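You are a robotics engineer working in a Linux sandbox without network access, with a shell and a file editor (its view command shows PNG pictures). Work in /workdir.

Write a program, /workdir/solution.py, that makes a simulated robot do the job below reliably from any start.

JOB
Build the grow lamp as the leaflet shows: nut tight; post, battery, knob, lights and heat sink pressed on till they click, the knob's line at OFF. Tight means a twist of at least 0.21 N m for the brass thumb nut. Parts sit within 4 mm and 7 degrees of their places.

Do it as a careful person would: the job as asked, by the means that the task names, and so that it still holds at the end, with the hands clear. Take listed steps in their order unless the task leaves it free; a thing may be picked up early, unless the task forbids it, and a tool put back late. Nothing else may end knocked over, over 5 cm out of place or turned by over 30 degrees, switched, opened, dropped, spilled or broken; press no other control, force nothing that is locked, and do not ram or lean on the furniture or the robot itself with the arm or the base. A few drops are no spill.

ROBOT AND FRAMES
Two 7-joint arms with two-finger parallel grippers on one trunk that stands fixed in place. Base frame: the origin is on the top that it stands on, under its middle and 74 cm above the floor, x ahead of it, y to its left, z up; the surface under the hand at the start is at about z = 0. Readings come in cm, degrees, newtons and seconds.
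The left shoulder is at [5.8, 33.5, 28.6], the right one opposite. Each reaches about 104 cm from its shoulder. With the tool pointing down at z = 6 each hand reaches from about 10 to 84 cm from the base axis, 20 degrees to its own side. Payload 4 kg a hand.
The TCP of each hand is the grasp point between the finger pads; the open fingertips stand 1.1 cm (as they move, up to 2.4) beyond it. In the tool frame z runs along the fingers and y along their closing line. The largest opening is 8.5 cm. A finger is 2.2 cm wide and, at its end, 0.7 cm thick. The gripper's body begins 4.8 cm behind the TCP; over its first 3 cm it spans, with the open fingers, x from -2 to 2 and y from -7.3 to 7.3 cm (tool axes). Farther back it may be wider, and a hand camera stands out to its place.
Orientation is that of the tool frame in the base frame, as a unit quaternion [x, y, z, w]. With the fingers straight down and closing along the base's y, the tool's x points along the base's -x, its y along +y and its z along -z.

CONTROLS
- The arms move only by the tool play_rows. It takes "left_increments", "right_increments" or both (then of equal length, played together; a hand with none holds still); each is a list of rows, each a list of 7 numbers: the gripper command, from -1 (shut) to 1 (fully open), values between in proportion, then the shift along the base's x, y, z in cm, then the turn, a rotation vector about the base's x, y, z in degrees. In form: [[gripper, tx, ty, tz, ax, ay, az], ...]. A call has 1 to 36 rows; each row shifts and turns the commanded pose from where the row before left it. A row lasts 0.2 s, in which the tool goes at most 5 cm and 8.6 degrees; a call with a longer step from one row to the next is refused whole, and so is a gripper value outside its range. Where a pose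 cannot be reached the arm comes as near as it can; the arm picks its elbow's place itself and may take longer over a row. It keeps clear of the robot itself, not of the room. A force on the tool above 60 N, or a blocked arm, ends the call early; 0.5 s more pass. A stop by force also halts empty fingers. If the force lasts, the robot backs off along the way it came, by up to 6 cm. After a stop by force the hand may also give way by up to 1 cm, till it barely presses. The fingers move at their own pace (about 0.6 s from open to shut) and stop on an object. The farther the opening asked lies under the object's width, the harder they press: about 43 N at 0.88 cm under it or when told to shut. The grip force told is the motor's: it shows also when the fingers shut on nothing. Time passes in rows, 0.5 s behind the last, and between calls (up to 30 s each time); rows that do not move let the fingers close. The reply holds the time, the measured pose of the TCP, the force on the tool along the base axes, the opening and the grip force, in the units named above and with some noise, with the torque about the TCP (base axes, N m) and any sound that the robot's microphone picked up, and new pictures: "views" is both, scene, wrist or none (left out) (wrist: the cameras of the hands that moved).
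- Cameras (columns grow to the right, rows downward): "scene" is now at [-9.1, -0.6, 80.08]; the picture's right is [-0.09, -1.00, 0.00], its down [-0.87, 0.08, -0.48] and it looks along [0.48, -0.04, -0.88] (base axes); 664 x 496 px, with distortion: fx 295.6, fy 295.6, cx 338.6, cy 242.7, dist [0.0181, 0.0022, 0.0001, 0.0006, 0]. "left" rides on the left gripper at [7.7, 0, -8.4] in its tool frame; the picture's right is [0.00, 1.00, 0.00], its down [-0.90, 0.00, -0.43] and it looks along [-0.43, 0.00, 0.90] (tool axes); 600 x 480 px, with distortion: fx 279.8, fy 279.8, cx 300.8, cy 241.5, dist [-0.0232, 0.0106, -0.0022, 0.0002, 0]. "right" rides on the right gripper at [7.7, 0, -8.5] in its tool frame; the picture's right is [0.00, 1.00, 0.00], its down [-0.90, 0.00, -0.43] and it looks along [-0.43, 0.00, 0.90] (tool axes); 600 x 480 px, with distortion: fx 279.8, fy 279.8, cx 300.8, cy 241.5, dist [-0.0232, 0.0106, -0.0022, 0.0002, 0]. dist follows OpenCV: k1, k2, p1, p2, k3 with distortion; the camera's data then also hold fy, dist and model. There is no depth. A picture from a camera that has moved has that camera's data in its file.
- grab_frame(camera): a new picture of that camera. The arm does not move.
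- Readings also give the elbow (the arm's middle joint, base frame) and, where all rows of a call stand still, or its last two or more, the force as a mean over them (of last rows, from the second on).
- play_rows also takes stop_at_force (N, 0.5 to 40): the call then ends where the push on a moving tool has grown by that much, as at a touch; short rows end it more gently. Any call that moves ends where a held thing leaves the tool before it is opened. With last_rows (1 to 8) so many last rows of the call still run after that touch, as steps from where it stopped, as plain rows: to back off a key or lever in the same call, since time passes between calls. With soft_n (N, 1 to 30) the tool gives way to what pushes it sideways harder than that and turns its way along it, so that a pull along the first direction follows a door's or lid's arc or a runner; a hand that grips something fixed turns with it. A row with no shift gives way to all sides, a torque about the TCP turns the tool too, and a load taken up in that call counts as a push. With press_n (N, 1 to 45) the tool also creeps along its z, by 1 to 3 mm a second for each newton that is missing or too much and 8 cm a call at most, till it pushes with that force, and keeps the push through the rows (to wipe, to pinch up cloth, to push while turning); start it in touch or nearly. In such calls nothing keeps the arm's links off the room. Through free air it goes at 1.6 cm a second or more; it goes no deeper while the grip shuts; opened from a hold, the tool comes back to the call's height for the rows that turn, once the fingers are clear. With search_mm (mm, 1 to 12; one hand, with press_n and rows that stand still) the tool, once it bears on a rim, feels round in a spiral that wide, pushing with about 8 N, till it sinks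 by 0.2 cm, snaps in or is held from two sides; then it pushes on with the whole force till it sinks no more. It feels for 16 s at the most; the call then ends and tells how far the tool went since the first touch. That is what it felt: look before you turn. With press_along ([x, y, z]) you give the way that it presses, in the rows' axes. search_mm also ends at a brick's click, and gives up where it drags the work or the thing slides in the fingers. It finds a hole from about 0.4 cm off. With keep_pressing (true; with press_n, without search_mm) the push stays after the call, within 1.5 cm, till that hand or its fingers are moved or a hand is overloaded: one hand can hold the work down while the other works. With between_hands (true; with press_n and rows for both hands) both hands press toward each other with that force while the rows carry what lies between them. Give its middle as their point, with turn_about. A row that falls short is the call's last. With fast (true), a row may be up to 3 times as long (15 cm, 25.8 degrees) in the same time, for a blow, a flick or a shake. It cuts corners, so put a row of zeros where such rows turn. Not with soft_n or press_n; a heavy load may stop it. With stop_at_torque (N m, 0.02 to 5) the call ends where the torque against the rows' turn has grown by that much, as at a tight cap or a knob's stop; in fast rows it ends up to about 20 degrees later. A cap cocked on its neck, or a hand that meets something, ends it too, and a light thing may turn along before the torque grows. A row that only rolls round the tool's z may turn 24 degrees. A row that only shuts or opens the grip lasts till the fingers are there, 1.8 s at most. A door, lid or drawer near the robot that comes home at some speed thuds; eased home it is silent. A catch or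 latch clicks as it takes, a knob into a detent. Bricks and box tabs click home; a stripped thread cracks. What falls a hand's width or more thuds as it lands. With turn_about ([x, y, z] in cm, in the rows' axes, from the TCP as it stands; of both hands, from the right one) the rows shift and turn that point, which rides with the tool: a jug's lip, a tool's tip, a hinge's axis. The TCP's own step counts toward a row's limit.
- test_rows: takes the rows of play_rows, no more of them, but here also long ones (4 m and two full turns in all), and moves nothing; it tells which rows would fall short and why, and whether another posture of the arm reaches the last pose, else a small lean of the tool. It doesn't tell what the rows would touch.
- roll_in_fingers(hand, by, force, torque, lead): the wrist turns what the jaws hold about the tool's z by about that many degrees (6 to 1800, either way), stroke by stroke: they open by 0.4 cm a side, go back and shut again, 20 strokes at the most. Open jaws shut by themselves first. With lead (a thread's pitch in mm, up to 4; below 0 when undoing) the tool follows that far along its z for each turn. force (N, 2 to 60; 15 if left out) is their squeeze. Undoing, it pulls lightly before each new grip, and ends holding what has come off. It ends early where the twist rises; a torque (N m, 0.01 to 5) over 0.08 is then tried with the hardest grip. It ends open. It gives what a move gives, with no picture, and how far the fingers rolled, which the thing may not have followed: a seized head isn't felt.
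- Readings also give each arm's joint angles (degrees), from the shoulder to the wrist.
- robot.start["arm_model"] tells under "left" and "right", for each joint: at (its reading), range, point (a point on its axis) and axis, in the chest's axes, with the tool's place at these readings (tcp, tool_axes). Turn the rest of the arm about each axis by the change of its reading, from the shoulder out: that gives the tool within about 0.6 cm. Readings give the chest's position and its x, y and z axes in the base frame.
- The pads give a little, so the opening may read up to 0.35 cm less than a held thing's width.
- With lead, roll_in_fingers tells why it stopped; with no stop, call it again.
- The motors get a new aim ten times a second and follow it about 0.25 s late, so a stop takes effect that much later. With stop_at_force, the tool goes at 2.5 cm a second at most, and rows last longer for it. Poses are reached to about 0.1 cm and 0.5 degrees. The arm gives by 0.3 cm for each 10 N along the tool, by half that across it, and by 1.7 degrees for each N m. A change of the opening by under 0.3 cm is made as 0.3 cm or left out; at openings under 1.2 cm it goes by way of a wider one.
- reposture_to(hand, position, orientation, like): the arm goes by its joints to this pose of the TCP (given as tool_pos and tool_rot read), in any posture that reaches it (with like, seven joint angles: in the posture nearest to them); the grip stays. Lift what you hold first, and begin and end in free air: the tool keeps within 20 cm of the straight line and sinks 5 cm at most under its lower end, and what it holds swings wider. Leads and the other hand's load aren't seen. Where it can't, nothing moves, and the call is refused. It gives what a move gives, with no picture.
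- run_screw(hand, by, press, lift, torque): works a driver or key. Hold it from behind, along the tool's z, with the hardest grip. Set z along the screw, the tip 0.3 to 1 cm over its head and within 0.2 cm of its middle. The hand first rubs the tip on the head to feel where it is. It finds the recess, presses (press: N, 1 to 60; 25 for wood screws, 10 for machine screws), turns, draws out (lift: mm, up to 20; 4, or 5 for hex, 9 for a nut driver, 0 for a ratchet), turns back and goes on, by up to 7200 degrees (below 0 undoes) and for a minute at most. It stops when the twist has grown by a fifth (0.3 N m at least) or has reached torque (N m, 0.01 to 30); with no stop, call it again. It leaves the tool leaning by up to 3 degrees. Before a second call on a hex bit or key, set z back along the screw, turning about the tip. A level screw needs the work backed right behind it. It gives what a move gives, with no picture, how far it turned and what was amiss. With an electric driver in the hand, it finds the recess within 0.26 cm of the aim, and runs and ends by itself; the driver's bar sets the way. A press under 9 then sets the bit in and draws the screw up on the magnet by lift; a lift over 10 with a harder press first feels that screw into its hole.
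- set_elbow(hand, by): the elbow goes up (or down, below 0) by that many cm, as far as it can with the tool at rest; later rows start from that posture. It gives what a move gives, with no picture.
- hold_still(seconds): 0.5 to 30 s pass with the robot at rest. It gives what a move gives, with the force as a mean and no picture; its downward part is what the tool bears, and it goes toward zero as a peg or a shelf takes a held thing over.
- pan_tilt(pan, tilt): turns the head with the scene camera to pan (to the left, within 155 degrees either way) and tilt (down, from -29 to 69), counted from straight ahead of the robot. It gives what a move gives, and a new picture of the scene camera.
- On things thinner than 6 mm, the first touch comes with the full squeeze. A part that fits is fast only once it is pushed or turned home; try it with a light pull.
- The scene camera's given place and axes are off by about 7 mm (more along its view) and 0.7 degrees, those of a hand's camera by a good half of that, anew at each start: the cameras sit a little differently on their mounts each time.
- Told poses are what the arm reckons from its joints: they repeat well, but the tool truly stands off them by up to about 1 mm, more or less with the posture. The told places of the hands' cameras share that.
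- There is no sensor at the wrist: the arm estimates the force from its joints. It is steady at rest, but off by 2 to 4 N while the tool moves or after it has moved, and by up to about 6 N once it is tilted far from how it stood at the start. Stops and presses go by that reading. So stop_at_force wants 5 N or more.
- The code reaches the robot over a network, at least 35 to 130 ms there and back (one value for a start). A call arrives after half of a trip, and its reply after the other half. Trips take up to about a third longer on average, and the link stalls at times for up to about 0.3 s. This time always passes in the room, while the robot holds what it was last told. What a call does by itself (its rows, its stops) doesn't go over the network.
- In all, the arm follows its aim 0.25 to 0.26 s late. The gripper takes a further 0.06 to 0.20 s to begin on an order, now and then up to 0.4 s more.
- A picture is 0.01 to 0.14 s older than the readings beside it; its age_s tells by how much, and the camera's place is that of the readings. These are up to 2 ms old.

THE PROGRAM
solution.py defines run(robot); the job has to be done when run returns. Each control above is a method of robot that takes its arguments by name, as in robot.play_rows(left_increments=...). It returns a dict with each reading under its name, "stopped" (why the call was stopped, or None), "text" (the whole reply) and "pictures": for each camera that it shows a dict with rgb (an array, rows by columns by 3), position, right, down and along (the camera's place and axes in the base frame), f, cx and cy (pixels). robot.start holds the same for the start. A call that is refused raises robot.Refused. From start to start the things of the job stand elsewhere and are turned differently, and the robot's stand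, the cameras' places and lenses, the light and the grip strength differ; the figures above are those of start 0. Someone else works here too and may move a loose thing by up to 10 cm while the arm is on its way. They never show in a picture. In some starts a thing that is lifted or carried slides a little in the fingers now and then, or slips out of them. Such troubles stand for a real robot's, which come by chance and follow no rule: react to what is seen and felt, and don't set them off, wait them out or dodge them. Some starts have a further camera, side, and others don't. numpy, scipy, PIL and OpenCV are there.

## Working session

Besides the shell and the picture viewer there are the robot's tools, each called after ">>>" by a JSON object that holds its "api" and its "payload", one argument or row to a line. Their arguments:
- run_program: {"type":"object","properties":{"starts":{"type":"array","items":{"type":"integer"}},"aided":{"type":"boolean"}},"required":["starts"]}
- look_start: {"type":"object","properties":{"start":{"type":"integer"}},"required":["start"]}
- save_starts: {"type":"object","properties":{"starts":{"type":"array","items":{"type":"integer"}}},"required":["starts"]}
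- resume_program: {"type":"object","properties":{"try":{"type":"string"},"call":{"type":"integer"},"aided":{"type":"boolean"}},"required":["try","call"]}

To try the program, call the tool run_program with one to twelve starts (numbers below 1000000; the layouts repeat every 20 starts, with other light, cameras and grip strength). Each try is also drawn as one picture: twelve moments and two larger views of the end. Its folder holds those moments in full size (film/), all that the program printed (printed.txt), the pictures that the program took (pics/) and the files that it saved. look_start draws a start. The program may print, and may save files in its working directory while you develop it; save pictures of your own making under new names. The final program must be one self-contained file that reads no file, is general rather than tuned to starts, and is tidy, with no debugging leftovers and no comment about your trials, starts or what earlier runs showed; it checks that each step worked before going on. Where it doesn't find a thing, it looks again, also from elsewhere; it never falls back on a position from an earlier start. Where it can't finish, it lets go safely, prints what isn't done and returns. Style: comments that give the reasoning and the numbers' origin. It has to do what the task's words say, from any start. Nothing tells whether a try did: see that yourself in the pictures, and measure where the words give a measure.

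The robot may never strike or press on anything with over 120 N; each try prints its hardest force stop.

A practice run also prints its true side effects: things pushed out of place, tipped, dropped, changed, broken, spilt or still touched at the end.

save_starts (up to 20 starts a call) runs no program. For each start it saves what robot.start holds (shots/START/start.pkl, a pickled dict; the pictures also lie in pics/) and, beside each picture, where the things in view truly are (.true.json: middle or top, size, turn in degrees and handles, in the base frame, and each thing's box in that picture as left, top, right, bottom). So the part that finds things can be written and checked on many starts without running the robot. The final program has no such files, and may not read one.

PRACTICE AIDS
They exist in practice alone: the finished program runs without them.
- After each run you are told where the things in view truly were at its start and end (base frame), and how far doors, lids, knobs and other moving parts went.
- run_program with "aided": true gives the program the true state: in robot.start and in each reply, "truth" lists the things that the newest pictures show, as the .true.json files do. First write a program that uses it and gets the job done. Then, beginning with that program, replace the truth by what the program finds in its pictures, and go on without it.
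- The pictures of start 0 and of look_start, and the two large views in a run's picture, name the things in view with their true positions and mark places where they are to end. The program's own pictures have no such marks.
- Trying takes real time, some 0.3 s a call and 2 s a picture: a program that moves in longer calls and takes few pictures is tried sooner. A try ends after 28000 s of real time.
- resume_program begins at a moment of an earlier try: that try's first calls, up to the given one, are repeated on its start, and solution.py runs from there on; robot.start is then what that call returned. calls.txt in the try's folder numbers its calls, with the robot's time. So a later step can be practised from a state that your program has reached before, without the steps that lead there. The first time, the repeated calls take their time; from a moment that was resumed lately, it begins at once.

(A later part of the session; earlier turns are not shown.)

```bash
cd /workdir && cat src/50_arm.py src/60_scene.py src/70_plan.py
```

```text
# ---------------------------------------------------------------- the arms

UPPER_ARM, FOREARM, HAND = 42.1, 31.45, 30.95       # link lengths in arm_model
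NEAREST, FARTHEST = 25.5, 72.0      # wrist from shoulder, a little inside the elbow's range
ARMS_APART = 12.5       # between the arms' axes; the robot stops them at about 11
OPEN = 8.5
GIVE = 0.05                         # cm by which a pressing arm's order leads it, per newton


class Setback(Exception):
    """A step went wrong in a way that another look and try may mend."""


def yaw_and_lean(R):
    """A tool orientation as a yaw followed by a lean (a level rotation vector)."""
    lean = unit(np.cross(R[:, 2], Z)) * angle_between(-R[:, 2], Z)
    return heading((turn(-lean) @ R @ DOWN)[:, 0]), lean


def apart(A, B, cm, degrees):
    d = offset(A, B)
    return np.linalg.norm(d[:3]) > cm or np.linalg.norm(d[3:]) > degrees


class Arm:
    """One arm with its hand and camera."""

    def __init__(self, robot, side):
        self.robot, self.side, self.reply = robot, side, robot.start
        self.sign = 1 if side == 'right' else -1        # the arms are mirror images
        self.shoulder = np.array([6.0, -33.0 * self.sign, robot.start['chest position'][2]])
        self.told_mount = inverse(self.pose) @ told_camera(robot.start['pictures'][side])
        self.mounts_read = 0
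        self.correction = np.eye(4)     # the true camera in the frame of the told one
        self.order = self.pose          # the commanded pose, to which the rows add
        self.opening = OPEN
        self.held, self.held_width = None, 0.0      # the body in the fingers
        self.clicks = 0
        self.trail = []                 # the way by which it came to its last stop
        self.rest = frame([38, -57 * self.sign, 27], aim(-150 * self.sign))     # beyond the trays
        self.neighbour = self.bones(self.rest) * [1, -1, 1]     # the other arm, at its rest

    @property
    def pose(self):
        R = Rotation.from_quat(self.reply[self.side + '_tool_rot']).as_matrix()
        return frame(self.reply[self.side + '_tool_pos'], R)

    @property
    def width(self):
        return self.reply[self.side + '_width']

    @property
    def upward_force(self):
        return self.reply[self.side + '_contact_force'][2]

    @property
    def joints(self):
        return np.array(self.reply[self.side + '_joint angles'])

    @property
    def mount(self):
        return self.told_mount @ self.correction

    def polar(self, T):
        """Bearing, level distance and height of the wrist, from the shoulder."""
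        d = T[:3, 3] - HAND * T[:3, 2] - self.shoulder
        return heading(d), math.hypot(d[0], d[1]), d[2]

    def twist(self, T):
        """About where the last joint stands at a pose; it ends at 175 either way."""
        return wrap(180 + self.sign * (yaw_and_lean(T[:3, :3])[0] - self.polar(T)[0]))

    def posture(self, T):
        """The joint angles of a pose with the elbow straight up."""
        bearing, out, up = self.polar(T)
        span = np.clip(math.hypot(out, up), 12, UPPER_ARM + FOREARM - 0.01)
        bend = math.acos((span ** 2 - UPPER_ARM ** 2 - FOREARM ** 2) / (2 * UPPER_ARM * FOREARM))
        dip = math.atan2(out, up) - math.asin(FOREARM * math.sin(bend) / span)
        M = (turn(bearing * Z) @ turn(math.degrees(dip + bend) * Y)).T @ T[:3, :3]
        roll = wrap(heading(M[:, 2]), 180)
        M = turn(-roll * Z) @ M
        return np.array([self.sign * bearing, math.degrees(dip), 0, math.degrees(bend), -self.sign * roll,
                         heading(M[[2, 0], 2]), wrap(180 - self.sign * heading(M[1, [1, 0]]))])

    def bones(self, T):
        """Points along the arm's axis at a pose, from the shoulder to the gripper's body."""
        bearing, dip = self.posture(T)[:2] * [self.sign, 1]
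        elbow = self.shoulder + turn(bearing * Z) @ turn(dip * Y) @ (UPPER_ARM * Z)
        joints = np.array([self.shoulder, elbow, apply(T, -HAND * Z), apply(T, -10 * Z)])
        return np.linspace(joints[:-1], joints[1:], 8).reshape(-1, 3)

    def leeway(self, T):
        """How far a pose is inside the arm's reach and clear of the other arm."""
        span = math.hypot(*self.polar(T)[1:])
        return min(span - NEAREST, FARTHEST - span, cdist(self.bones(T), self.neighbour).min() - ARMS_APART)

    def strain(self, T):
        """What a pose costs: nothing in the middle of the joints' ranges, more near
        their ends or with the upper arm plumb, infinite out of reach."""
        _, out, up = self.polar(T)
        if not NEAREST <= math.hypot(out, up) <= FARTHEST or out < 12:
            return np.inf
        q, leeway = self.posture(T), self.leeway(T)
        twist = max(abs(self.twist(T)), abs(q[6]))
        if twist > 150 or abs(q[5]) > 108 or leeway < 0:
            return np.inf
        return (max(0, twist - 120) / 60 + max(0, 8 - q[1]) / 10 + max(0, 3.5 - leeway) / 5
                + max(0, 20 - abs(q[5])) / 20)

    def swing(self, A, B, bulge=0.0):
        """Poses from A to B along which the wrist circles the shoulder, bulging forward
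        midway, and the last joint keeps off its ends."""
        ends = []
        for T in (A, B):
            bearing, out, up = self.polar(T)
            yaw = bearing + self.sign * (self.twist(T) - 180)
            ends.append(np.r_[bearing, out, up, yaw, yaw_and_lean(T[:3, :3])[1]])
        change = np.abs(ends[1] - ends[0])
        steps = max((np.linalg.norm(B[:3, 3] - A[:3, 3]) + 2 * abs(bulge)) / 2.5, (change[3] + np.linalg.norm(change[4:])) / 8)
        poses = []
        for share in np.linspace(0, 1, int(steps) + 2):
            bearing, out, up, yaw, *lean = ends[0] + share * (ends[1] - ends[0])
            R = turn(lean) @ aim(yaw)
            wrist = turn(bearing * Z) @ [out, 0, up] + bulge * math.sqrt(4 * share * (1 - share)) * X
            poses.append(frame(self.shoulder + wrist + HAND * R[:, 2], R))
        return poses

    def row(self, step=np.zeros(6)):
        return [self.opening / 4.25 - 1, *map(float, step)]

    def take(self, reply):
        self.reply = reply
        self.clicks += any(line.startswith('heard') and 'snap' in line
                           for line in reply['text'].splitlines())
        return reply

    def play(self, rows, **options):
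        return self.take(self.robot.play_rows(**{self.side + '_increments': rows}, **options))

    def move(self, path, step=4.5, **options):
        """Follows the poses.  Gives False if it was stopped or fell short."""
        rows, ends = [], []
        for A, B in zip([self.order] + path, path):
            d = offset(A, B)
            n = int(max(np.linalg.norm(d[:3]) / step, np.linalg.norm(d[3:]) / 8.4)) + 1
            rows += [self.row(d / n)] * n
            ends += [nudged(A, d * (i + 1) / n) for i in range(n)]
        for i in range(0, len(rows), 36):
            stopped = self.play(rows[i:i + 36], **options)['stopped']
            goal = ends[i:i + 36][-1]
            if stopped or apart(goal, self.pose, 1.0, 4):
                self.order = self.pose
                self.trail = ends[:np.argmin([np.linalg.norm(offset(T, self.pose)) for T in ends])]
                return False
            # The arm ends some 0.3 mm off its order, anew each time; an offset that
            # lasts means that the order was misjudged, as it is after a press.
            self.order = nudged(goal, offset(goal, self.pose) * (1 if apart(goal, self.pose, 0.17, 1) else 0.25))
        return True

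    def fingers(self, opening):
        self.opening = min(opening, OPEN)
        self.play([self.row()])

    def press(self, force, rows=7, **options):
        """Pushes straight down with that force, and stays pushing."""
        stopped = self.play([self.row()] * rows, press_n=float(force), press_along=[0, 0, -1], **options)['stopped']
        felt = 0 if stopped else np.clip(self.upward_force, 0, force)
        self.order = shifted(self.pose, -GIVE * felt * Z)

    def yield_to_sides(self):
        """Takes off the sideways load that a search may leave."""
        if np.hypot(*self.reply[self.side + '_contact_force'][:2]) > 6:
            self.press(10, soft_n=4)

    def shove(self, by):
        """Orders the pressing tool that much deeper."""
        self.order = shifted(self.order, -by * Z)
        if self.play([self.row(np.r_[-by * Z, 0, 0, 0])])['stopped']:
            self.order = self.pose

    def repose(self):
        """Puts the elbow back up, with the tool ending where it is."""
        self.take(self.robot.reposture_to(
            hand=self.side, position=self.order[:3, 3].tolist(), like=self.posture(self.order).tolist(),
            orientation=Rotation.from_matrix(self.order[:3, :3]).as_quat().tolist()))

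    def look(self):
        """A picture at rest.  The camera's place on the hand is averaged over all of
        them, as each reading of the tool is off by some 0.3 mm."""
        self.play([self.row()], views='wrist')
        view = View(self, self.reply)
        self.mounts_read += 1
        reading = inverse(self.pose) @ view.told
        self.told_mount = nudged(self.told_mount, offset(self.told_mount, reading) / self.mounts_read)
        return view


# ---------------------------------------------------------------- the table and what is on it

TABLE = Body(Shape().prism((40, 0), (200, 200), -10, 0, edges=''), np.eye(4))
TRUNK = Body(Shape().prism(O, 7, 0, 70, edges='').prism((6, 33), 6, 0, 36, edges='')
             .prism((6, -33), 6, 0, 36, edges=''), np.eye(4))


def nearby(a, b, room, way=None):
    """Whether two bodies' bounding spheres come within room, or would along a way."""
    d = middle_of(b) - middle_of(a)
    if way is not None:
        d = d - max(d @ way, 0) * way
    return np.linalg.norm(d) < a.shape.radius + b.shape.radius + room


def skin_near(a, b, room, way=None):
    """The points of a's skin that may matter to b, in b's frame."""
    if a is TABLE:
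        return np.zeros((0, 3))
    P = apply(inverse(b.pose) @ a.pose, a.shape.skin)
    d = P - b.shape.middle
    if way is not None:
        d = np.cross(d, way @ b.pose[:3, :3])
    return P[(d * d).sum(1) < (b.shape.radius + room) ** 2]


def crowding(mover, obstacles):
    """A cost that grows as the mover nears things, infinite where it would touch."""
    cost = 0.0
    for other in obstacles:
        if nearby(mover, other, 1.5):
            for a, b in ((mover, other), (other, mover)):
                P = skin_near(a, b, 1.5)
                gaps = b.shape.gaps(P).min(1, initial=9)
                if gaps.min() < 0.06:
                    return np.inf
                cost += 0.5 * np.exp(-(gaps if b is other else gaps.min()) / 0.4).sum()
    return cost


def way_clear(mover, obstacles, way, margin):
    """How far the mover must go that way to be past all things by the margin."""
    need = 0.0
    for other in obstacles:
        if nearby(mover, other, 2 * margin, way):
            for a, b, w in ((mover, other, way), (other, mover, -way)):
                P = skin_near(a, b, 2 * margin, w)
                need = max(need, b.shape.way_out(P, w @ b.pose[:3, :3], margin).max(initial=0))
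    return need


class Scene:
    """Where each thing was last seen, and which parts are on the lamp."""

    def __init__(self):
        self.things, self.built = {}, []

    def others(self, *names):
        return [body for name, body in self.things.items() if name not in names]

    def put(self, name, body):
        """Notes a thing's place.  What is built onto it goes along with it."""
        self.things[name] = body
        for part in self.built:
            if STEP_OF[part].on == name:
                self.put(part, Body(KINDS[part].shape, self.seat(STEP_OF[part])))

    def floor(self, points):
        """The height of the table, the tray or the foot under each point."""
        heights = np.zeros(len(points))
        for name, half, top in (('yellow tray', (12.2, 14.2), TRAY_FLOOR), ('grey tray', (12.2, 14.2), TRAY_FLOOR),
                                ('foot', (11.5, 7), DECK)):
            if name in self.things:
                heights[(np.abs(apply(inverse(self.things[name].pose), points)[:, :2]) < half).all(1)] = top
        return heights

    def ground(self, name, centre, reach):
        """Gives the places where a thing may rest within reach of the centre, by their step."""
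        def places(step):
            P = np.mgrid[-reach:reach:step, -reach:reach:step, 0:1].reshape(3, -1).T
            P = P[np.hypot(P[:, 0], P[:, 1]) <= reach] + [centre[0], centre[1], 0]
            P = P[(P[:, 0] > 2) & (P[:, 0] < 72)]
            if name not in STEP_OF:
                return P
            P[:, 2] = self.floor(P)
            for other, body in self.things.items():
                q = apply(inverse(body.pose), P)
                if other == 'leaflet':          # its pictures of the parts must not be taken for them
                    P = P[(q[:, 1] < 0) | (np.abs(q[:, 0]) > 21 + q[:, 1])]
                elif other in STEP_OF and other != name:
                    taken = np.linalg.norm(q - body.shape.middle, axis=1) < body.shape.radius + 1
                    taken[taken] = body.shape.gaps(q[taken] + 0.5 * body.pose[2, :3]).min(0) < 0.3
                    P = P[~taken]
            return P
        return places

    def rested(self, name):
        """A thing where it was last seen, but at the height and tilt that its support
        gives it, as a camera tells these worst."""
        body = self.things[name]
        if name not in STEP_OF:
            return on_table(body)
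        if name in self.built or self.seated(name, 0.4):
            seat = self.seat(STEP_OF[name])
            if name == 'head' and 'nut' not in self.built:
                seat = seat @ frame(0.05 * Z, turn(DROOP * Y))
            R = turn_onto(body.pose[:3, 2], seat[:3, 2]) @ body.pose[:3, :3]
            return Body(body.shape, frame((*body.pose[:2, 3], seat[2, 3]), R))
        body = squared(body, Z)
        gap = lowest(body) - self.floor(middle_of(body)[None])[0]
        return Body(body.shape, shifted(body.pose, -gap * (abs(gap) < 0.45) * Z))

    def seat(self, step):
        """The pose in which a part is to end."""
        carrier = self.things[step.on].pose
        yaw = heading((carrier if step.on == 'head' else self.things['foot'].pose)[:3, 0])
        height = {'foot': 0, 'post': DECK, 'head': DECK + STEP_OF['head'].seat[2]}[step.on]
        # The stud and the collar on it stay plumb, however the head may hang.
        above = apply(carrier, (0, 0, step.seat[2] if step.on == 'post' else 1.0 * (step.on == 'head')))
        return frame((*above[:2], height), turn(yaw * Z)) @ frame(step.seat)

    def misfit(self, name):
        """How far a part is from its seat: sideways, upward, in tilt and in heading."""
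        step, T = STEP_OF[name], self.things[name].pose
        d = offset(self.seat(step), T)
        return math.hypot(d[0], d[1]), d[2], angle_between(T[:3, 2], Z), wrap(d[5], step.period) if step.period else 0

    def seated(self, name, height):
        """Whether a part stands in its seat, proud of it by no more than height."""
        if STEP_OF[name].on not in ['foot'] + self.built:
            return False
        aside, up, tilt, _ = self.misfit(name)
        return aside < 0.45 and up < height and tilt < 7


# ---------------------------------------------------------------- planning

OVERHEAD = 24.0         # shut fingertips clear the finished lamp (18 high) by over 3 cm
STANDOFF = 4.0          # the hand waits this far back from a part to look at it
STEEPEST = 62           # at a greater slant the hand's body meets the table
LEANS = (0, 10, -10, 20, -20, 30, -30, 45, -45, 60, -60, 75, -75, 90, -90, 105, -105, 120, -120, 135, -135,
         150, -150, 165, -165, 180)


@dataclass(eq=False)
class Plan:
    arm: Arm
    hold: Hold
    grasp: np.ndarray       # the tool in the part's frame
    opening: float
    goal: np.ndarray        # the pose in which the part is to be let go
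    cost: float


def hand_at(T, width):
    return Body(gripper(round(min(width, OPEN), 1), True), T)


def backed(T, by):
    return shifted(T, -by * T[:3, 2])


def slant(T):
    return angle_between(T[:3, 2], -Z)


def pose_cost(arm, T, widths, obstacles):
    """What it costs to bring the hand to a pose along its z and to work the fingers there."""
    if slant(T) > STEEPEST:
        return np.inf
    cost = max(arm.strain(T), arm.strain(backed(T, STANDOFF)), arm.strain(shifted(T, 5 * Z)))
    cost += slant(T) / 20 + max(slant(T) - 48, 0) / 10
    for width in widths:
        if cost < np.inf:
            cost += crowding(hand_at(T, width), obstacles) / len(widths)
    if cost < np.inf and way_clear(hand_at(T, max(widths)), obstacles, -T[:3, 2], 0) > 0:
        return np.inf
    return cost


def grasp_pose(hold, yaw, lean, depth, side):
    """The tool in the part's frame, with the fingertips depth past the band's middle
    and side beside it."""
    R = aim(yaw, lean)
    return frame(hold.middle + (depth - fingertip(hold.width)) * R[:, 2] + side * R[:, 0], R)


def bites(hold, lean):
    """The depths and side shifts at which the pads may take a band, each with a cost for
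    the share of it that isn't well inside them.  A leaning finger has a low corner, which
    the shift brings over a flat part."""
    half, (slope, _, rise) = (hold.high - hold.low) / 2, aim(0, lean)[2]
    band = np.linspace(-half, half, 9)
    for depth in np.arange(half * abs(rise) + 0.6 * abs(slope), -0.25, -max(0.15, half / 5)):
        for side in (0, 0.3, -0.3, 0.6, -0.6) if 0.4 < abs(slope) < 0.9 else (0,):
            inside = np.minimum(1.1 - np.abs(band * slope - side), depth - band * rise)
            if inside.max() > 0.3:          # with less, the fingertips ride over it
                yield depth, side, 2.6 * np.clip(1 - inside / 0.3, 0, 1).mean() + abs(side) / 2


def plan_move(arms, step, part, goals, obstacles, failed=(), leans=LEANS):
    """The best way to take a part and bring it to one of the goals, or None if no arm can
    do it in one grip.  Grips like the failed ones (an arm and a tool's pose each) count as worse."""
    styles, spins = [], step.spins
    starts = [part.pose @ spin for spin in spins]
    for hold, lean in itertools.product(step.holds, leans):
        for yaw in hold.yaws:
            turned = frame(R=aim(yaw, lean))
            ends = [min(poses, key=lambda T: slant(T @ turned)) for poses in (starts, goals)]
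            here, there = (slant(T @ turned) for T in ends)
            for depth, side, cost in bites(hold, lean) if max(here, there) < STEEPEST else ():
                grasp = grasp_pose(hold, yaw, lean, depth, side)
                if all(lowest(hand_at(T @ grasp, hold.width)) > lowest(Body(part.shape, T)) + 0.06 for T in ends):
                    styles.append((hold.cost + cost + (here + there) / 20, hold.cost + cost, there, hold, grasp))
    best = Plan(None, None, None, 0, None, np.inf)
    for least, cost, there, hold, grasp in sorted(styles, key=lambda style: style[0]):
        if least + 0.7 > best.cost:         # the floor's nearness alone costs about that
            break
        if crowding(hand_at(grasp, hold.width + 0.7), [Body(part.shape, np.eye(4))]) == np.inf:
            continue
        for arm in arms:
            taking, spin, room = np.inf, None, None
            for turned, (gap, tight) in itertools.product(spins, ((1.8, 0), (0.9, 0.5))):
                T = part.pose @ turned @ grasp
                total = cost + tight + sum(1.5 for other, P in failed if other is arm and not apart(P, T, 3, 40))
                if total + slant(T) / 20 < min(taking, best.cost - there / 20):
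                    total += pose_cost(arm, T, (hold.width, hold.width + gap), obstacles)
                    if total < taking:
                        taking, spin, room = total, turned, gap
            for goal in goals:
                if taking + slant(goal @ grasp) / 20 + 0.2 < best.cost:
                    total = taking + pose_cost(arm, goal @ grasp, (hold.width, hold.width + 1.2), obstacles)
                    if total < best.cost:
                        best = Plan(arm, hold, spin @ grasp, hold.width + room, goal @ inverse(spin), total)
    return best if best.arm else None


def open_to_grip(arms, hold, pose, obstacles):
    """Whether a part standing on its edge can be taken from its top side, at half a slant."""
    T = min((pose @ grasp_pose(hold, 0, lean, -0.2, 0) for lean in (45, -45)), key=slant)
    return any(pose_cost(arm, P, (hold.width + 1.2,), obstacles) < 4.2
               for arm in arms for P in (T, T @ frame(R=turn(180 * Z))))


def plan_poke(arms, point, obstacles):
    """An arm, and a pose that sets the lowest edge of its shut fingertips on the point."""
    best = (np.inf, None, None)
    for lean in LEANS[:9]:
        for (rank, arm), yaw in itertools.product(enumerate(arms), range(0, 360, 20)):
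            R = aim(yaw, lean)
            T = frame(point - fingertip(0) * R[:, 2] - np.sign(R[2, 0].round(3)) * -0.9 * R[:, 0], R)
            cost = rank + pose_cost(arm, T, (0,), obstacles) + abs(arm.twist(T) - arm.twist(arm.order)) / 300
            best = min(best, (cost, arm, T), key=lambda option: option[0])
        if best[0] < 2 + abs(lean) / 20:
            break
    return best[1:]


def plan_route(arm, T, obstacles, walls):
    """Poses to T: straight up, over the obstacles and round the walls, and straight
    down.  A part is carried low, and round tall things rather than over them."""
    best, width = (np.inf, None), max(arm.width, arm.opening)
    for bulge in (0, 6, -6, 12, -12):
        poses = arm.swing(arm.order, T, bulge)
        lifts = []
        for P in poses:
            movers = [hand_at(P, width)] + ([Body(arm.held.shape, P @ arm.held.pose)] if arm.held else [])
            lifts.append(max(way_clear(mover, obstacles, Z, 1.3 if arm.held else 2.0) for mover in movers))
        # The arm follows a quarter of a second late and cuts corners: so it rises two
        # poses early, sinks as many late, and waits a row at either end.
        heights = np.array([P[2, 3] for P in poses])
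        tops = np.where(np.array(lifts) > 0, heights + lifts, 0)
        lifts = np.maximum(maximum_filter(tops, 5, mode='nearest') - heights, 0)
        poses = [shifted(P, lift * Z) for P, lift in zip(poses, lifts)]
        beyond = sum(arm.leeway(P) < -1 or crowding(hand_at(P, width), walls) == np.inf for P in poses)
        cost = lifts.mean() + abs(bulge) / 6 + 10 * beyond
        best = min(best, (cost, poses[:1] + poses + poses[-1:] + [T]), key=lambda option: option[0])
        if not beyond and (lifts.max() < 4 or not arm.held):
            break
    return best[1]


def plan_view(arm, target, twist, height=OVERHEAD):
    """A pose at that height from which the camera has the target in the clear half
    of its picture, with the last joint near twist; and its cost."""
    options = []
    for lean in (0, 10, 20, 30, -10, -20):
        R = aim(heading(target - arm.shoulder) + arm.sign * (twist - 180), lean)
        ray, eye = R @ arm.mount[:3, :3] @ (0, -0.2, 1), R @ arm.mount[:3, 3]
        T = frame(target + ray * (height + eye[2] - target[2]) / ray[2] - eye, R)
        options.append((arm.strain(T) + abs(lean) / 40, T))
    return min(options, key=lambda option: option[0])
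```

```bash
cd /workdir && cat dev/hook.py dev/drop.py dev/sum.sh dev/seg.sh dev/calls.py dev/lib.py dev/ed.py dev/t9.py dev/show.py dev/final.py mk.sh
```

```text
# ==== development hook (not part of the final program)
import pickle as _pk, time as _tm, traceback as _tb
np.set_printoptions(precision=2, suppress=True, linewidth=220)
_REPLAY = False; _F = [None]; _LOG = []; _NAME = {id(k.shape): n for n, k in KINDS.items()}; _ST = {'t': 0, 'truth': {}, 'n': 0, 'stamp': {}}
_TN = {'foot':'lamp foot','saucer':'clay saucer','head':'white lamp head','spacer':'black spacer','battery':'green battery','knob':'timer knob','post':'square lamp post','nut':'brass thumb nut','red light':'red plug-in light','blue light':'blue plug-in light','white light':'white plug-in light','heat sink':'black heat sink','leaflet':'grow lamp leaflet','yellow tray':'yellow lamp tray','grey tray':'grey lamp tray'}
def _w(*a):
    if _F[0]: print_(f"[{_ST['n']} {_ST['t']:.0f}]", *a, file=_F[0], flush=True)
def _tr(n):
    t = _ST['truth'].get(_TN[n])
    return f"T{t['centre']} y{t['yaw']:.0f} t{t['tilt']}" + ('' if _ST['stamp'][_TN[n]] == _ST['n'] else '(old)') if t else ''
def _bd(b, T=None):
    T = b.pose if T is None else T
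    return f"{apply(T, b.shape.middle)} y{heading(T[:3,0]):.1f} t{angle_between(T[:3,2], Z):.1f} s{b.score:.2f}"
import fcntl as _fc, weakref as _wr, resource as _rs, ctypes as _ct
_LK = []; _VS = _wr.WeakSet()
def _lock(views):
    _VS.update(views)
    while not _LK and len(views) > 5 and not _REPLAY:
        for i in (0, 1):
            f = open(f'/tmp/devlock{i}', 'w')
            try: _fc.flock(f, _fc.LOCK_EX | _fc.LOCK_NB); _LK.append(f); return
            except OSError: f.close()
        import select; select.select([], [], [], 1.0)
def _unlock():
    if _LK:
        for v in _VS:
            for a in ('soft', 'slopes', 'level', 'open_pixels'): v.__dict__.pop(a, None)
        _ct.CDLL('libc.so.6').malloc_trim(0); _LK.pop().close()
_search = search
def search(kind, views, *a): _lock(views); return _search(kind, views, *a)
class _Proxy:
    def __init__(s, r): s.r = r; s.start = r.start; s.Refused = r.Refused; _LOG.append(('start', {}, s.pack(r.start)))
    def pack(s, rep):
        rep = dict(rep); rep['pictures'] = {k: {**p, 'rgb': None} for k, p in (rep.get('pictures') or {}).items()}
        return rep
    def __getattr__(s, m):
        def f(**k):
            if _ST['n'] > 750: raise RuntimeError('too long')
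            _unlock(); rep = getattr(s.r, m)(**k); _ST['n'] += 1; _ST['t'] = rep.get('time_s', 0)
            if not _REPLAY: _LOG.append((m, k, s.pack(rep)))
            for t in rep.get('truth') or []: _ST['truth'][t['name']] = t; _ST['stamp'][t['name']] = _ST['n']
            x = [l for l in rep['text'].split('\n') if not l.startswith(('stops so far', 'left_', 'right_', 'chest', 'head pan', 'time_s', 'left joints', 'right joints'))]
            side = k.get('hand') or ('left' if 'left_increments' in k else 'right')
            o = {a: b for a, b in k.items() if a in ('press_n', 'search_mm', 'torque')}
            if x or o or m != 'play_rows': _w('   ', m[:4], side[0], o, ' | '.join(x)[:260], rep[side + '_tool_pos'], 'F', rep[side + '_contact_force'], 'w', rep[side + '_width'])
            return rep
        return f
def _wrap(owner, name, after):
    get = (lambda: globals()[name]) if owner is None else (lambda: getattr(owner, name)); f = get()
    def g(*a, **k):
        try: r = f(*a, **k)
        except Setback as e:
            if not hasattr(e, 'told'): e.told = 1; _w('!! SETBACK in', name, e)
            raise
        after(r, *a, **k); return r
    globals().__setitem__(name, g) if owner is None else setattr(owner, name, g)
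_wrap(None, 'search', lambda r, kind, views, *a: _w('search', _NAME[id(kind.shape)], len(views), ' | '.join(_bd(b) for b in r[:2]), _tr(_NAME[id(kind.shape)])))
_wrap(None, 'calibrate', lambda r, arm, *a: _w('calib', arm.side, f'{r:.2f}', offset(np.eye(4), arm.correction)))
_last = [None]; _REC = []
def _rec(kind, name, body, view, **k):
    t = _ST['truth'].get(_TN[name]); fresh = t and _ST['stamp'][_TN[name]] == _ST['n']
    _REC.append(dict(kind=kind, name=name, n=_ST['n'], side=view.arm.side, pose=view.place(body), middle=apply(view.place(body), body.shape.middle), score=body.score, tool=view.tool, corr=view.arm.correction.copy(), mount=view.arm.told_mount.copy(), truth=t if fresh else None, **k))
_wrap(None, 'appraise', lambda r, *a: _last.__setitem__(0, r))
_wrap(None, 'refit', lambda r, *a: _last.__setitem__(0, r))
_wrap(Builder, 'inspect', lambda r, s, st: _w('  misfit', np.array(s.scene.misfit(st.part))))
_wrap(Builder, 'follow', lambda r, s, name, views: (r and _last.__setitem__(0, s.scene.things[name])) or _rec('follow', name, _last[0], views[-1], ok=r, views=len(views)) or _w('  follow', name, len(views), 'ok' if r else 'FAIL', _bd(_last[0]), _tr(name)))
_wrap(Builder, 'follow_held', lambda r, s, arm, v: _rec('held', _NAME[id(arm.held.shape)], arm.held, v[-1]) or _w('  held', _bd(arm.held, v[-1].place(arm.held)), 'tool', apply(arm.held.pose, arm.held.shape.middle), _tr(_NAME[id(arm.held.shape)])))
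_wrap(Builder, 'choose', lambda r, s, st: _w('== PLAN', st.part, r[0].arm.side, 'direct' if r[1] else 'DETOUR', f'cost {r[0].cost:.1f} slant {slant(s.scene.things[st.part].pose@r[0].grasp):.0f} open {r[0].opening:.1f}'))
_wrap(Builder, 'line_up', lambda r, s, arm, st, T: _w('  lined', r[:3, 3]))
_wrap(Builder, 'mount', lambda r, s, st: _w('DONE' if r else 'again', st.part, _tr(st.part), f'cpu {_tm.process_time():.0f} mb {_rs.getrusage(0).ru_maxrss >> 10}'))
_wrap(Arm, 'move', lambda r, arm, path, *a, **k: r or _w('  MOVE ENDED', path[-1][:3, 3], arm.pose[:3, 3], arm.joints))
for _n in ('grip', 'insert', 'poke', 'route', 'locate', 'inspect', 'set_down', 'put_away', 'survey'): _wrap(Builder, _n, lambda *a, **k: None)
_run = run
print_ = print
def print(*a): _w('PRINT', *a); a[0].startswith(('The lamp', 'Not done', 'CRASH')) and print_(*a)
def run(robot):
    _F[0] = open('log.txt', 'w')
    try: _run(_Proxy(robot))
    except Exception: _w(_tb.format_exc()); print('CRASH', _tb.format_exc()[-120:])
    finally:
        if not _REPLAY: _pk.dump(_LOG, open('log.pkl', 'wb')); _pk.dump(_REC, open('rec.pkl', 'wb'))

# ==== fault injection (development only): drops a few parts in mid-carry
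_move = Arm.move; _DROP = {}
def _dropping(arm, path, step=4.5, **k):
    if not _DROP:
        rng = np.random.default_rng(int(abs(sum(arm.robot.start['left_joint angles'])) * 10 + arm.robot.start['pictures']['left']['rgb'].sum() % 1000))
        _DROP.update({STEPS[i].part: rng.uniform(0.25, 0.95) for i in rng.choice(11, 3, replace=False)}); _DROP['x'] = 0; _w('DROPS', _DROP)
    name = arm.held and _NAME[id(arm.held.shape)]
    if name in _DROP and step == 3.0 and len(path) > 8 and arm.opening == 0:
        i = int(_DROP.pop(name) * (len(path) - 4))
        _move(arm, path[:i + 1], step); arm.opening = min(arm.width + 2, OPEN); _move(arm, path[i + 1:i + 3], step); arm.fingers(0)
        _w('INJECTED again', name, arm.pose[:3, 3]); arm.trail = []
        return False
    return _move(arm, path, step, **k)
Arm.move = _dropping
#!/bin/sh
# troubles of each run of a batch
for d in /workdir/runs/$1*; do echo "# $(basename $d) $(grep -c DONE $d/log.txt) $(tail -1 $d/log.txt | cut -c1-70)"; grep -E "SETBACK|again|FAIL|DETOUR|MOVE ENDED|search_mm|Error" $d/log.txt | sed -E 's/ +/ /g' | cut -c1-${3:-150} | head -${2:-8}; done
#!/bin/sh
# dev/seg.sh run from to : log lines between call numbers, compact
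awk -v a=$2 -v b=$3 '{n=substr($1,2)+0} n>=a&&n<=b' /workdir/runs/$1/log.txt | grep -v -E "${4:-PRINT}" | sed -E "s/ +/ /g; s/^\[([0-9]+) [0-9]+\]/\1/; s/play //; s/\{'press_n': ([0-9]+)\}/p\1/; s/\{'press_n': ([0-9]+), 'search_mm': [0-9.]+\} the \w+ tool went since the first touch:/SEARCH/; s/stopped in row [0-9]+ \(\w+ hand\)://; s/; the commanded pose is now the measured one//; s/, / /g; s/follow //; s/\[ /[/g; s/ \]/]/g" | cut -c1-${5:-190}
"""calls.py RUN a b : raw calls"""
from lib import *
R=Run(sys.argv[1])
for n in range(int(sys.argv[2]),int(sys.argv[3])+1):
    m,k,r=R.L[n]; side=k.get('hand') or ('left' if 'left_increments' in k else 'right'); rows=np.array(k.get(side+'_increments',[[0]*7]))
    print(n,m[:4],side[0],len(rows),f'g{(rows[-1,0]+1)*4.25:.1f}',rows[:,1:].sum(0),{a:b for a,b in k.items() if 'incre' not in a and a not in('hand','press_along')},r[side+'_tool_pos'],'F',r[side+'_contact_force'],'w',r[side+'_width'],r[side+'_grasp_force'],(r['stopped'] or '')[:60])
import sys, glob, pickle, os
sys.path.insert(0,'/workdir/dev')
from montage import montage
for _f in sorted(glob.glob('/workdir/src/*.py')): exec(compile(open(_f).read(),_f,'exec'))
np.set_printoptions(precision=2,suppress=True,linewidth=160)
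class FakeArm0:
    def __init__(s,side,x=np.zeros(6)):
        s.side=side
        a=np.radians(25.45)
        s.told_mount=frame([7.638,-0.027,-8.542],turn([-.03,0,.06])@np.c_[[0,1,0],[-np.cos(a),0,-np.sin(a)],[-np.sin(a),0,np.cos(a)]])
        s.mount=s.told_mount@frame(x[:3],turn(x[3:]))
def overlay(view,bodies,scale=3,box=None,gam=1.,pad=15):
    pts=[]
    for b in bodies:
        i=view.shown(b)
        if not len(i): continue
        T=inverse(view.camera)@view.place(b); Q=apply(T,b.shape.edges[0][i]); pts.append(view.pixels(Q))
    pts=np.vstack(pts) if pts else np.array([[0,0],[599,479.]])
    if box is None: box=np.r_[np.maximum(pts.min(0)-pad,0),np.minimum(pts.max(0)+pad,[600,480])].astype(int)
    im=(255*(view.lens["rgb"][box[1]:box[3],box[0]:box[2],::-1]/255)**gam).astype(np.uint8)
    if scale>20: scale=scale/max(im.shape[:2])
    im=cv2.resize(im,None,fx=scale,fy=scale,interpolation=cv2.INTER_CUBIC)
    for p in (pts-box[:2]+.5)*scale-.5: cv2.circle(im,tuple((p*8).round().astype(int)),8,(255,0,255),-1,cv2.LINE_AA,3)
    return im[::-1,::-1].copy()
def dimfit(build,p0,poses,viewsets,sig,reaches=(3,2,2,1.5,1.2,1.2,1,1),free=None,in_hand=False,psig=.1):
    """fit dimensions (dict) and poses (one per view set)"""
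    p=dict(p0); names=free or list(p); poses=list(poses); start=list(poses)
    for reach in reaches:
        sh=build(**p); dP=[]
        for n in names:
            s2=build(**{**p,n:p[n]+1e-6}); dP.append((s2.edges[0]-sh.edges[0])/1e-6 if len(s2.edges[0])==len(sh.edges[0]) else (sh.edges[0]-build(**{**p,n:p[n]-1e-6}).edges[0])/1e-6)
        m=len(names); N=m+6*len(poses); pr=np.r_[np.full(m,1/psig**2),np.tile(1/np.maximum(sig,1e-4)**2,len(poses))]
        H=np.diag(pr); b=-pr*np.r_[[p[n]-p0[n] for n in names],np.concatenate([np.r_[a[:3,3]-s[:3,3],turn_of(a[:3,:3]@s[:3,:3].T)] for a,s in zip(poses,start)])]
        for k,views in enumerate(viewsets):
            body=Body(sh,poses[k],in_hand)
            for v in views:
                i=v.shown(body)
                if not len(i): continue
                g,Q,r=v.pull(body,i,reach); R=(inverse(v.camera)@v.place(body))[:3,:3]
                J=np.zeros((len(r),N)); J[:,m+6*k:m+6*k+6]=pose_rows(v,body,g,Q)
                for j,d in enumerate(dP): J[:,j]=(g*(d[i]@R.T)).sum(1)
                H+=J.T@J; b+=J.T@r
        x=np.linalg.solve(H,b)
        for j,n in enumerate(names): p[n]+=x[j]
        poses=[nudged(T,x[m+6*k:m+6*k+6]) for k,T in enumerate(poses)]
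    sd=np.sqrt(np.diag(np.linalg.inv(H)))
    print(' '.join(f'{n}={p[n]:.3f}({sd[j]*1000:.0f})' for j,n in enumerate(names)))
    sh=build(**p); bodies=[Body(sh,T,in_hand) for T in poses]
    for b,vs in zip(bodies,viewsets): print('  pose',b.pose[:3,3],turn_of(b.pose[:3,:3]),'score %.2f'%agreement(b,vs,[v.shown(b) for v in vs]))
    return p,bodies

class FakeArm(FakeArm0):
    def __init__(s,side,x=np.zeros(6)):
        FakeArm0.__init__(s,side); s.correction=frame(x[:3],turn(x[3:])); s.__dict__.pop('mount',None); s.held=None
FakeArm0.__init__=(lambda f:lambda s,side:(setattr(s,'side',side),setattr(s,'told_mount',frame([7.638,-0.027,-8.542],turn([-.03,0,.06])@np.c_[[0,1,0],[-np.cos(np.radians(25.45)),0,-np.sin(np.radians(25.45))],[-np.sin(np.radians(25.45)),0,np.cos(np.radians(25.45))]])))and None)(None)
FakeArm.mount=property(lambda s:s.told_mount@s.correction)
def survey_log(k):
    L=pickle.load(open(sorted(glob.glob(f'/workdir/runs/01[12]_start{k}/log.pkl'))[-1],'rb'))
    arms={s:FakeArm(s) for s in ('right','left')}
    views=[View(arms['right' if i<7 else 'left'],r) for i,r in enumerate(L[1:])]
    for s,a in arms.items():
        Ms=[inverse(frame(r[s+'_tool_pos'],Rotation.from_quat(r[s+'_tool_rot']).as_matrix()))@told_camera(r['pictures'][s]) for r in L if s in r['pictures']]
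        a.told_mount=nudged(Ms[0],np.mean([offset(Ms[0],M) for M in Ms],0))
    truth={}
    for r in L: truth.update({t['name']:t for t in r['truth']})
    return L,arms,views,truth
NAMES={'foot':'lamp foot','saucer':'clay saucer','head':'white lamp head','spacer':'black spacer','battery':'green battery','knob':'timer knob','post':'square lamp post','nut':'brass thumb nut','red light':'red plug-in light','blue light':'blue plug-in light','white light':'white plug-in light','heat sink':'black heat sink','leaflet':'grow lamp leaflet','yellow tray':'yellow lamp tray','grey tray':'grey lamp tray'}
def true_pose(name,truth):
    t=truth[NAMES[name]]; R=turn(t['yaw']*Z); p=np.r_[t['centre'][:2],t['foot_top_z'][0]]
    if name=='head': p=p-7.425*R[:,0]
    if name=='leaflet': p=p-9.65*R[:,1]
    return frame(p,R)
import json
def pic_view(run,i,width,corr):
    """the i-th picture after the start's of a run, without log.pkl"""
    fs=[f for f in sorted(glob.glob(f'/workdir/runs/{run}/pics/*.png')) if '/000_' not in f]; f=fs[i]; side='left' if 'left' in f else 'right'
    p=json.load(open(f[:-3]+'json')); p['rgb']=cv2.imread(f)[...,::-1].copy()
    return View(FakeArm(side,np.array(corr,float)),{'pictures':{side:p},side+'_width':width})
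class Run:
    """a logged dev run: view(n) for call n, truth(n)"""
    def __init__(s,name):
        s.d=f'/workdir/runs/{name}'; s.L=pickle.load(open(s.d+'/log.pkl','rb')); s.R=pickle.load(open(s.d+'/rec.pkl','rb'))
        fs=[f for f in sorted(glob.glob(s.d+'/pics/*.png')) if '/000_' not in f]
        ns=[n for n,(m,k,r) in enumerate(s.L) if n and r.get('pictures')]
        s.files=dict(zip(ns,fs)); s.arms={}
        for side in ('right','left'):
            a=FakeArm(side); rs=[r for r in s.R if r['side']==side]
            if rs: a.correction=rs[-1]['corr']; a.told_mount=rs[-1]['mount']
            s.arms[side]=a
    def view(s,n):
        r=s.L[n][2]; side=next(iter(r['pictures'])); p=dict(r['pictures'][side]); p['rgb']=cv2.imread(s.files[n])[...,::-1].copy()
        return View(s.arms[side],{**r,'pictures':{side:p}})
    def truth(s,n):
        t={}
        for m,k,r in s.L[:n+1]: t.update({x['name']:x for x in r.get('truth') or []})
        return t
    def rec(s,n,kind=None): return [r for r in s.R if r['n']==n and kind in (None,r['kind'])]
def sub(f,a,b,n=1):
    f='/workdir/'+f; s=open(f).read(); assert s.count(a)>=1,(f,a); open(f,'w').write(s.replace(a,b,n))
def between(f,a,b,new):
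    f='/workdir/'+f; s=open(f).read(); i=s.index(a); j=s.index(b,i+1) if b else len(s); open(f,'w').write(s[:i]+new+s[j:])
"""offline survey with the real Builder.find on a logged run: t9.py RUN"""
from lib import *
import time
def offline(name,verbose=True,only=None):
    if name.isdigit(): L,arms,views,truth=survey_log(int(name))
    else:
        r=Run(name); ns=sorted(r.files)[:14]; views=[r.view(n) for n in ns]; truth=r.truth(ns[-1]); arms=r.arms
    b=Builder.__new__(Builder); b.scene=Scene(); b.arms=list(arms.values())
    for a in b.arms: a.held=None
    if name.isdigit():
        F=search(KINDS['foot'],views[:4]+views[7:11],b.scene.ground('foot',MIDDLE,26))
        for a in b.arms: calibrate(a,F[0],[v for v in views if v.arm is a])
    for n in NAMES:
        if NAMES[n] in truth and n not in (only or ()): b.scene.put(n,Body(KINDS[n].shape,true_pose(n,truth)))
    return b,views,truth
if __name__=='__main__':
    n=sys.argv[2].replace('_',' ')
    b,views,truth=offline(sys.argv[1],only=[n]); print(truth[NAMES[n]]['centre'],truth[NAMES[n]]['tilt'])
    b.note_blockers(views)
    for rests in (None,[ON_SIDE]):
        t=time.time(); F=search(KINDS[n],views,b.scene.ground(n,middle_of(b.scene.things[TRAY_OF[n]]),24),rests)
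        print(f'{time.time()-t:.0f}s',[(middle_of(f).round(1).tolist(),f.pose[:3,2].round(1).tolist(),round(f.score,2)) for f in F[:4]])
    near=best_views(np.array(truth[NAMES[n]]['centre']),views)
    cv2.imwrite('view/a.png',np.hstack([cv2.resize(overlay(v,F[:1],300),(300,300)) for v in near]))
"""show.py run:n[:name] ... : overlays of recorded fits"""
from lib import *
ims=[]
for a in sys.argv[1:]:
    run,n,*nm=a.split(':'); R=Run(run); n=int(n); rs=[r for r in R.rec(n) if not nm or r['name'].startswith(nm[0])]; r=rs[-1]; v=R.view(n)
    b=Body(KINDS[r['name']].shape,r['pose']) if r['kind']!='held' else Body(KINDS[r['name']].shape,inverse(r['tool'])@r['pose'],True)
    uv=v.pixels(apply(inverse(v.camera)@r['pose'],b.shape.corners)); c=(uv.min(0)+uv.max(0))/2; h=min(np.ptp(uv,axis=0).max()/2+22,239); c=np.clip(c,h,[600-h,480-h]); box=np.r_[c-h,c+h].astype(int)
    ims.append(cv2.resize(overlay(v,[b],320,box=box),(320,320))); print(a,r['name'],f"s{r['score']:.2f} edges {agreement(b,[v],[v.shown(b)]):.2f} colours {colours_shown(b,[v]):.2f}")
ims+=[0*ims[0]]*(-len(ims)%min(4,len(ims)))
cv2.imwrite('/workdir/view/a.png',np.vstack([np.hstack(ims[i:i+4]) for i in range(0,len(ims),4)]))
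"""true end poses of the parts relative to their places (aided logs)"""
from lib import *
def report(tr):
    f=true_pose('foot',tr); sc=Scene(); sc.things['foot']=Body(KINDS['foot'].shape,f); out=[]; P={'foot':f}
    for st in STEPS:
        P[st.part]=P[st.on]@frame(st.seat); t=tr[NAMES[st.part]]; sh=KINDS[st.part].shape
        d=(np.array(t['centre'])-apply(P[st.part],sh.middle)); yaw=wrap(t['yaw']-tr['lamp foot']['yaw'],st.period) if st.period else 0
        out.append(f"{st.part[:4]} {np.linalg.norm(d[:2]):.1f}/{d[2]:.1f}"+(f"/y{yaw:.0f}" if st.period else '')+(f"/t{t['tilt']}" if t['tilt'] else ''))
    return ' '.join(out)
if __name__=='__main__':
    for d in sorted(sum((glob.glob(f'/workdir/runs/{a}*/log.pkl') for a in sys.argv[1:]),[])):
        R=Run(d.split('/')[-2]); print(d.split('/')[-2],report(R.truth(9999)))
#!/bin/sh
cd /workdir; if [ "$1" = final ]; then cat src/*.py > solution.py; else cat src/*.py dev/hook.py $1 > solution.py; fi; python3 -m py_compile solution.py
```

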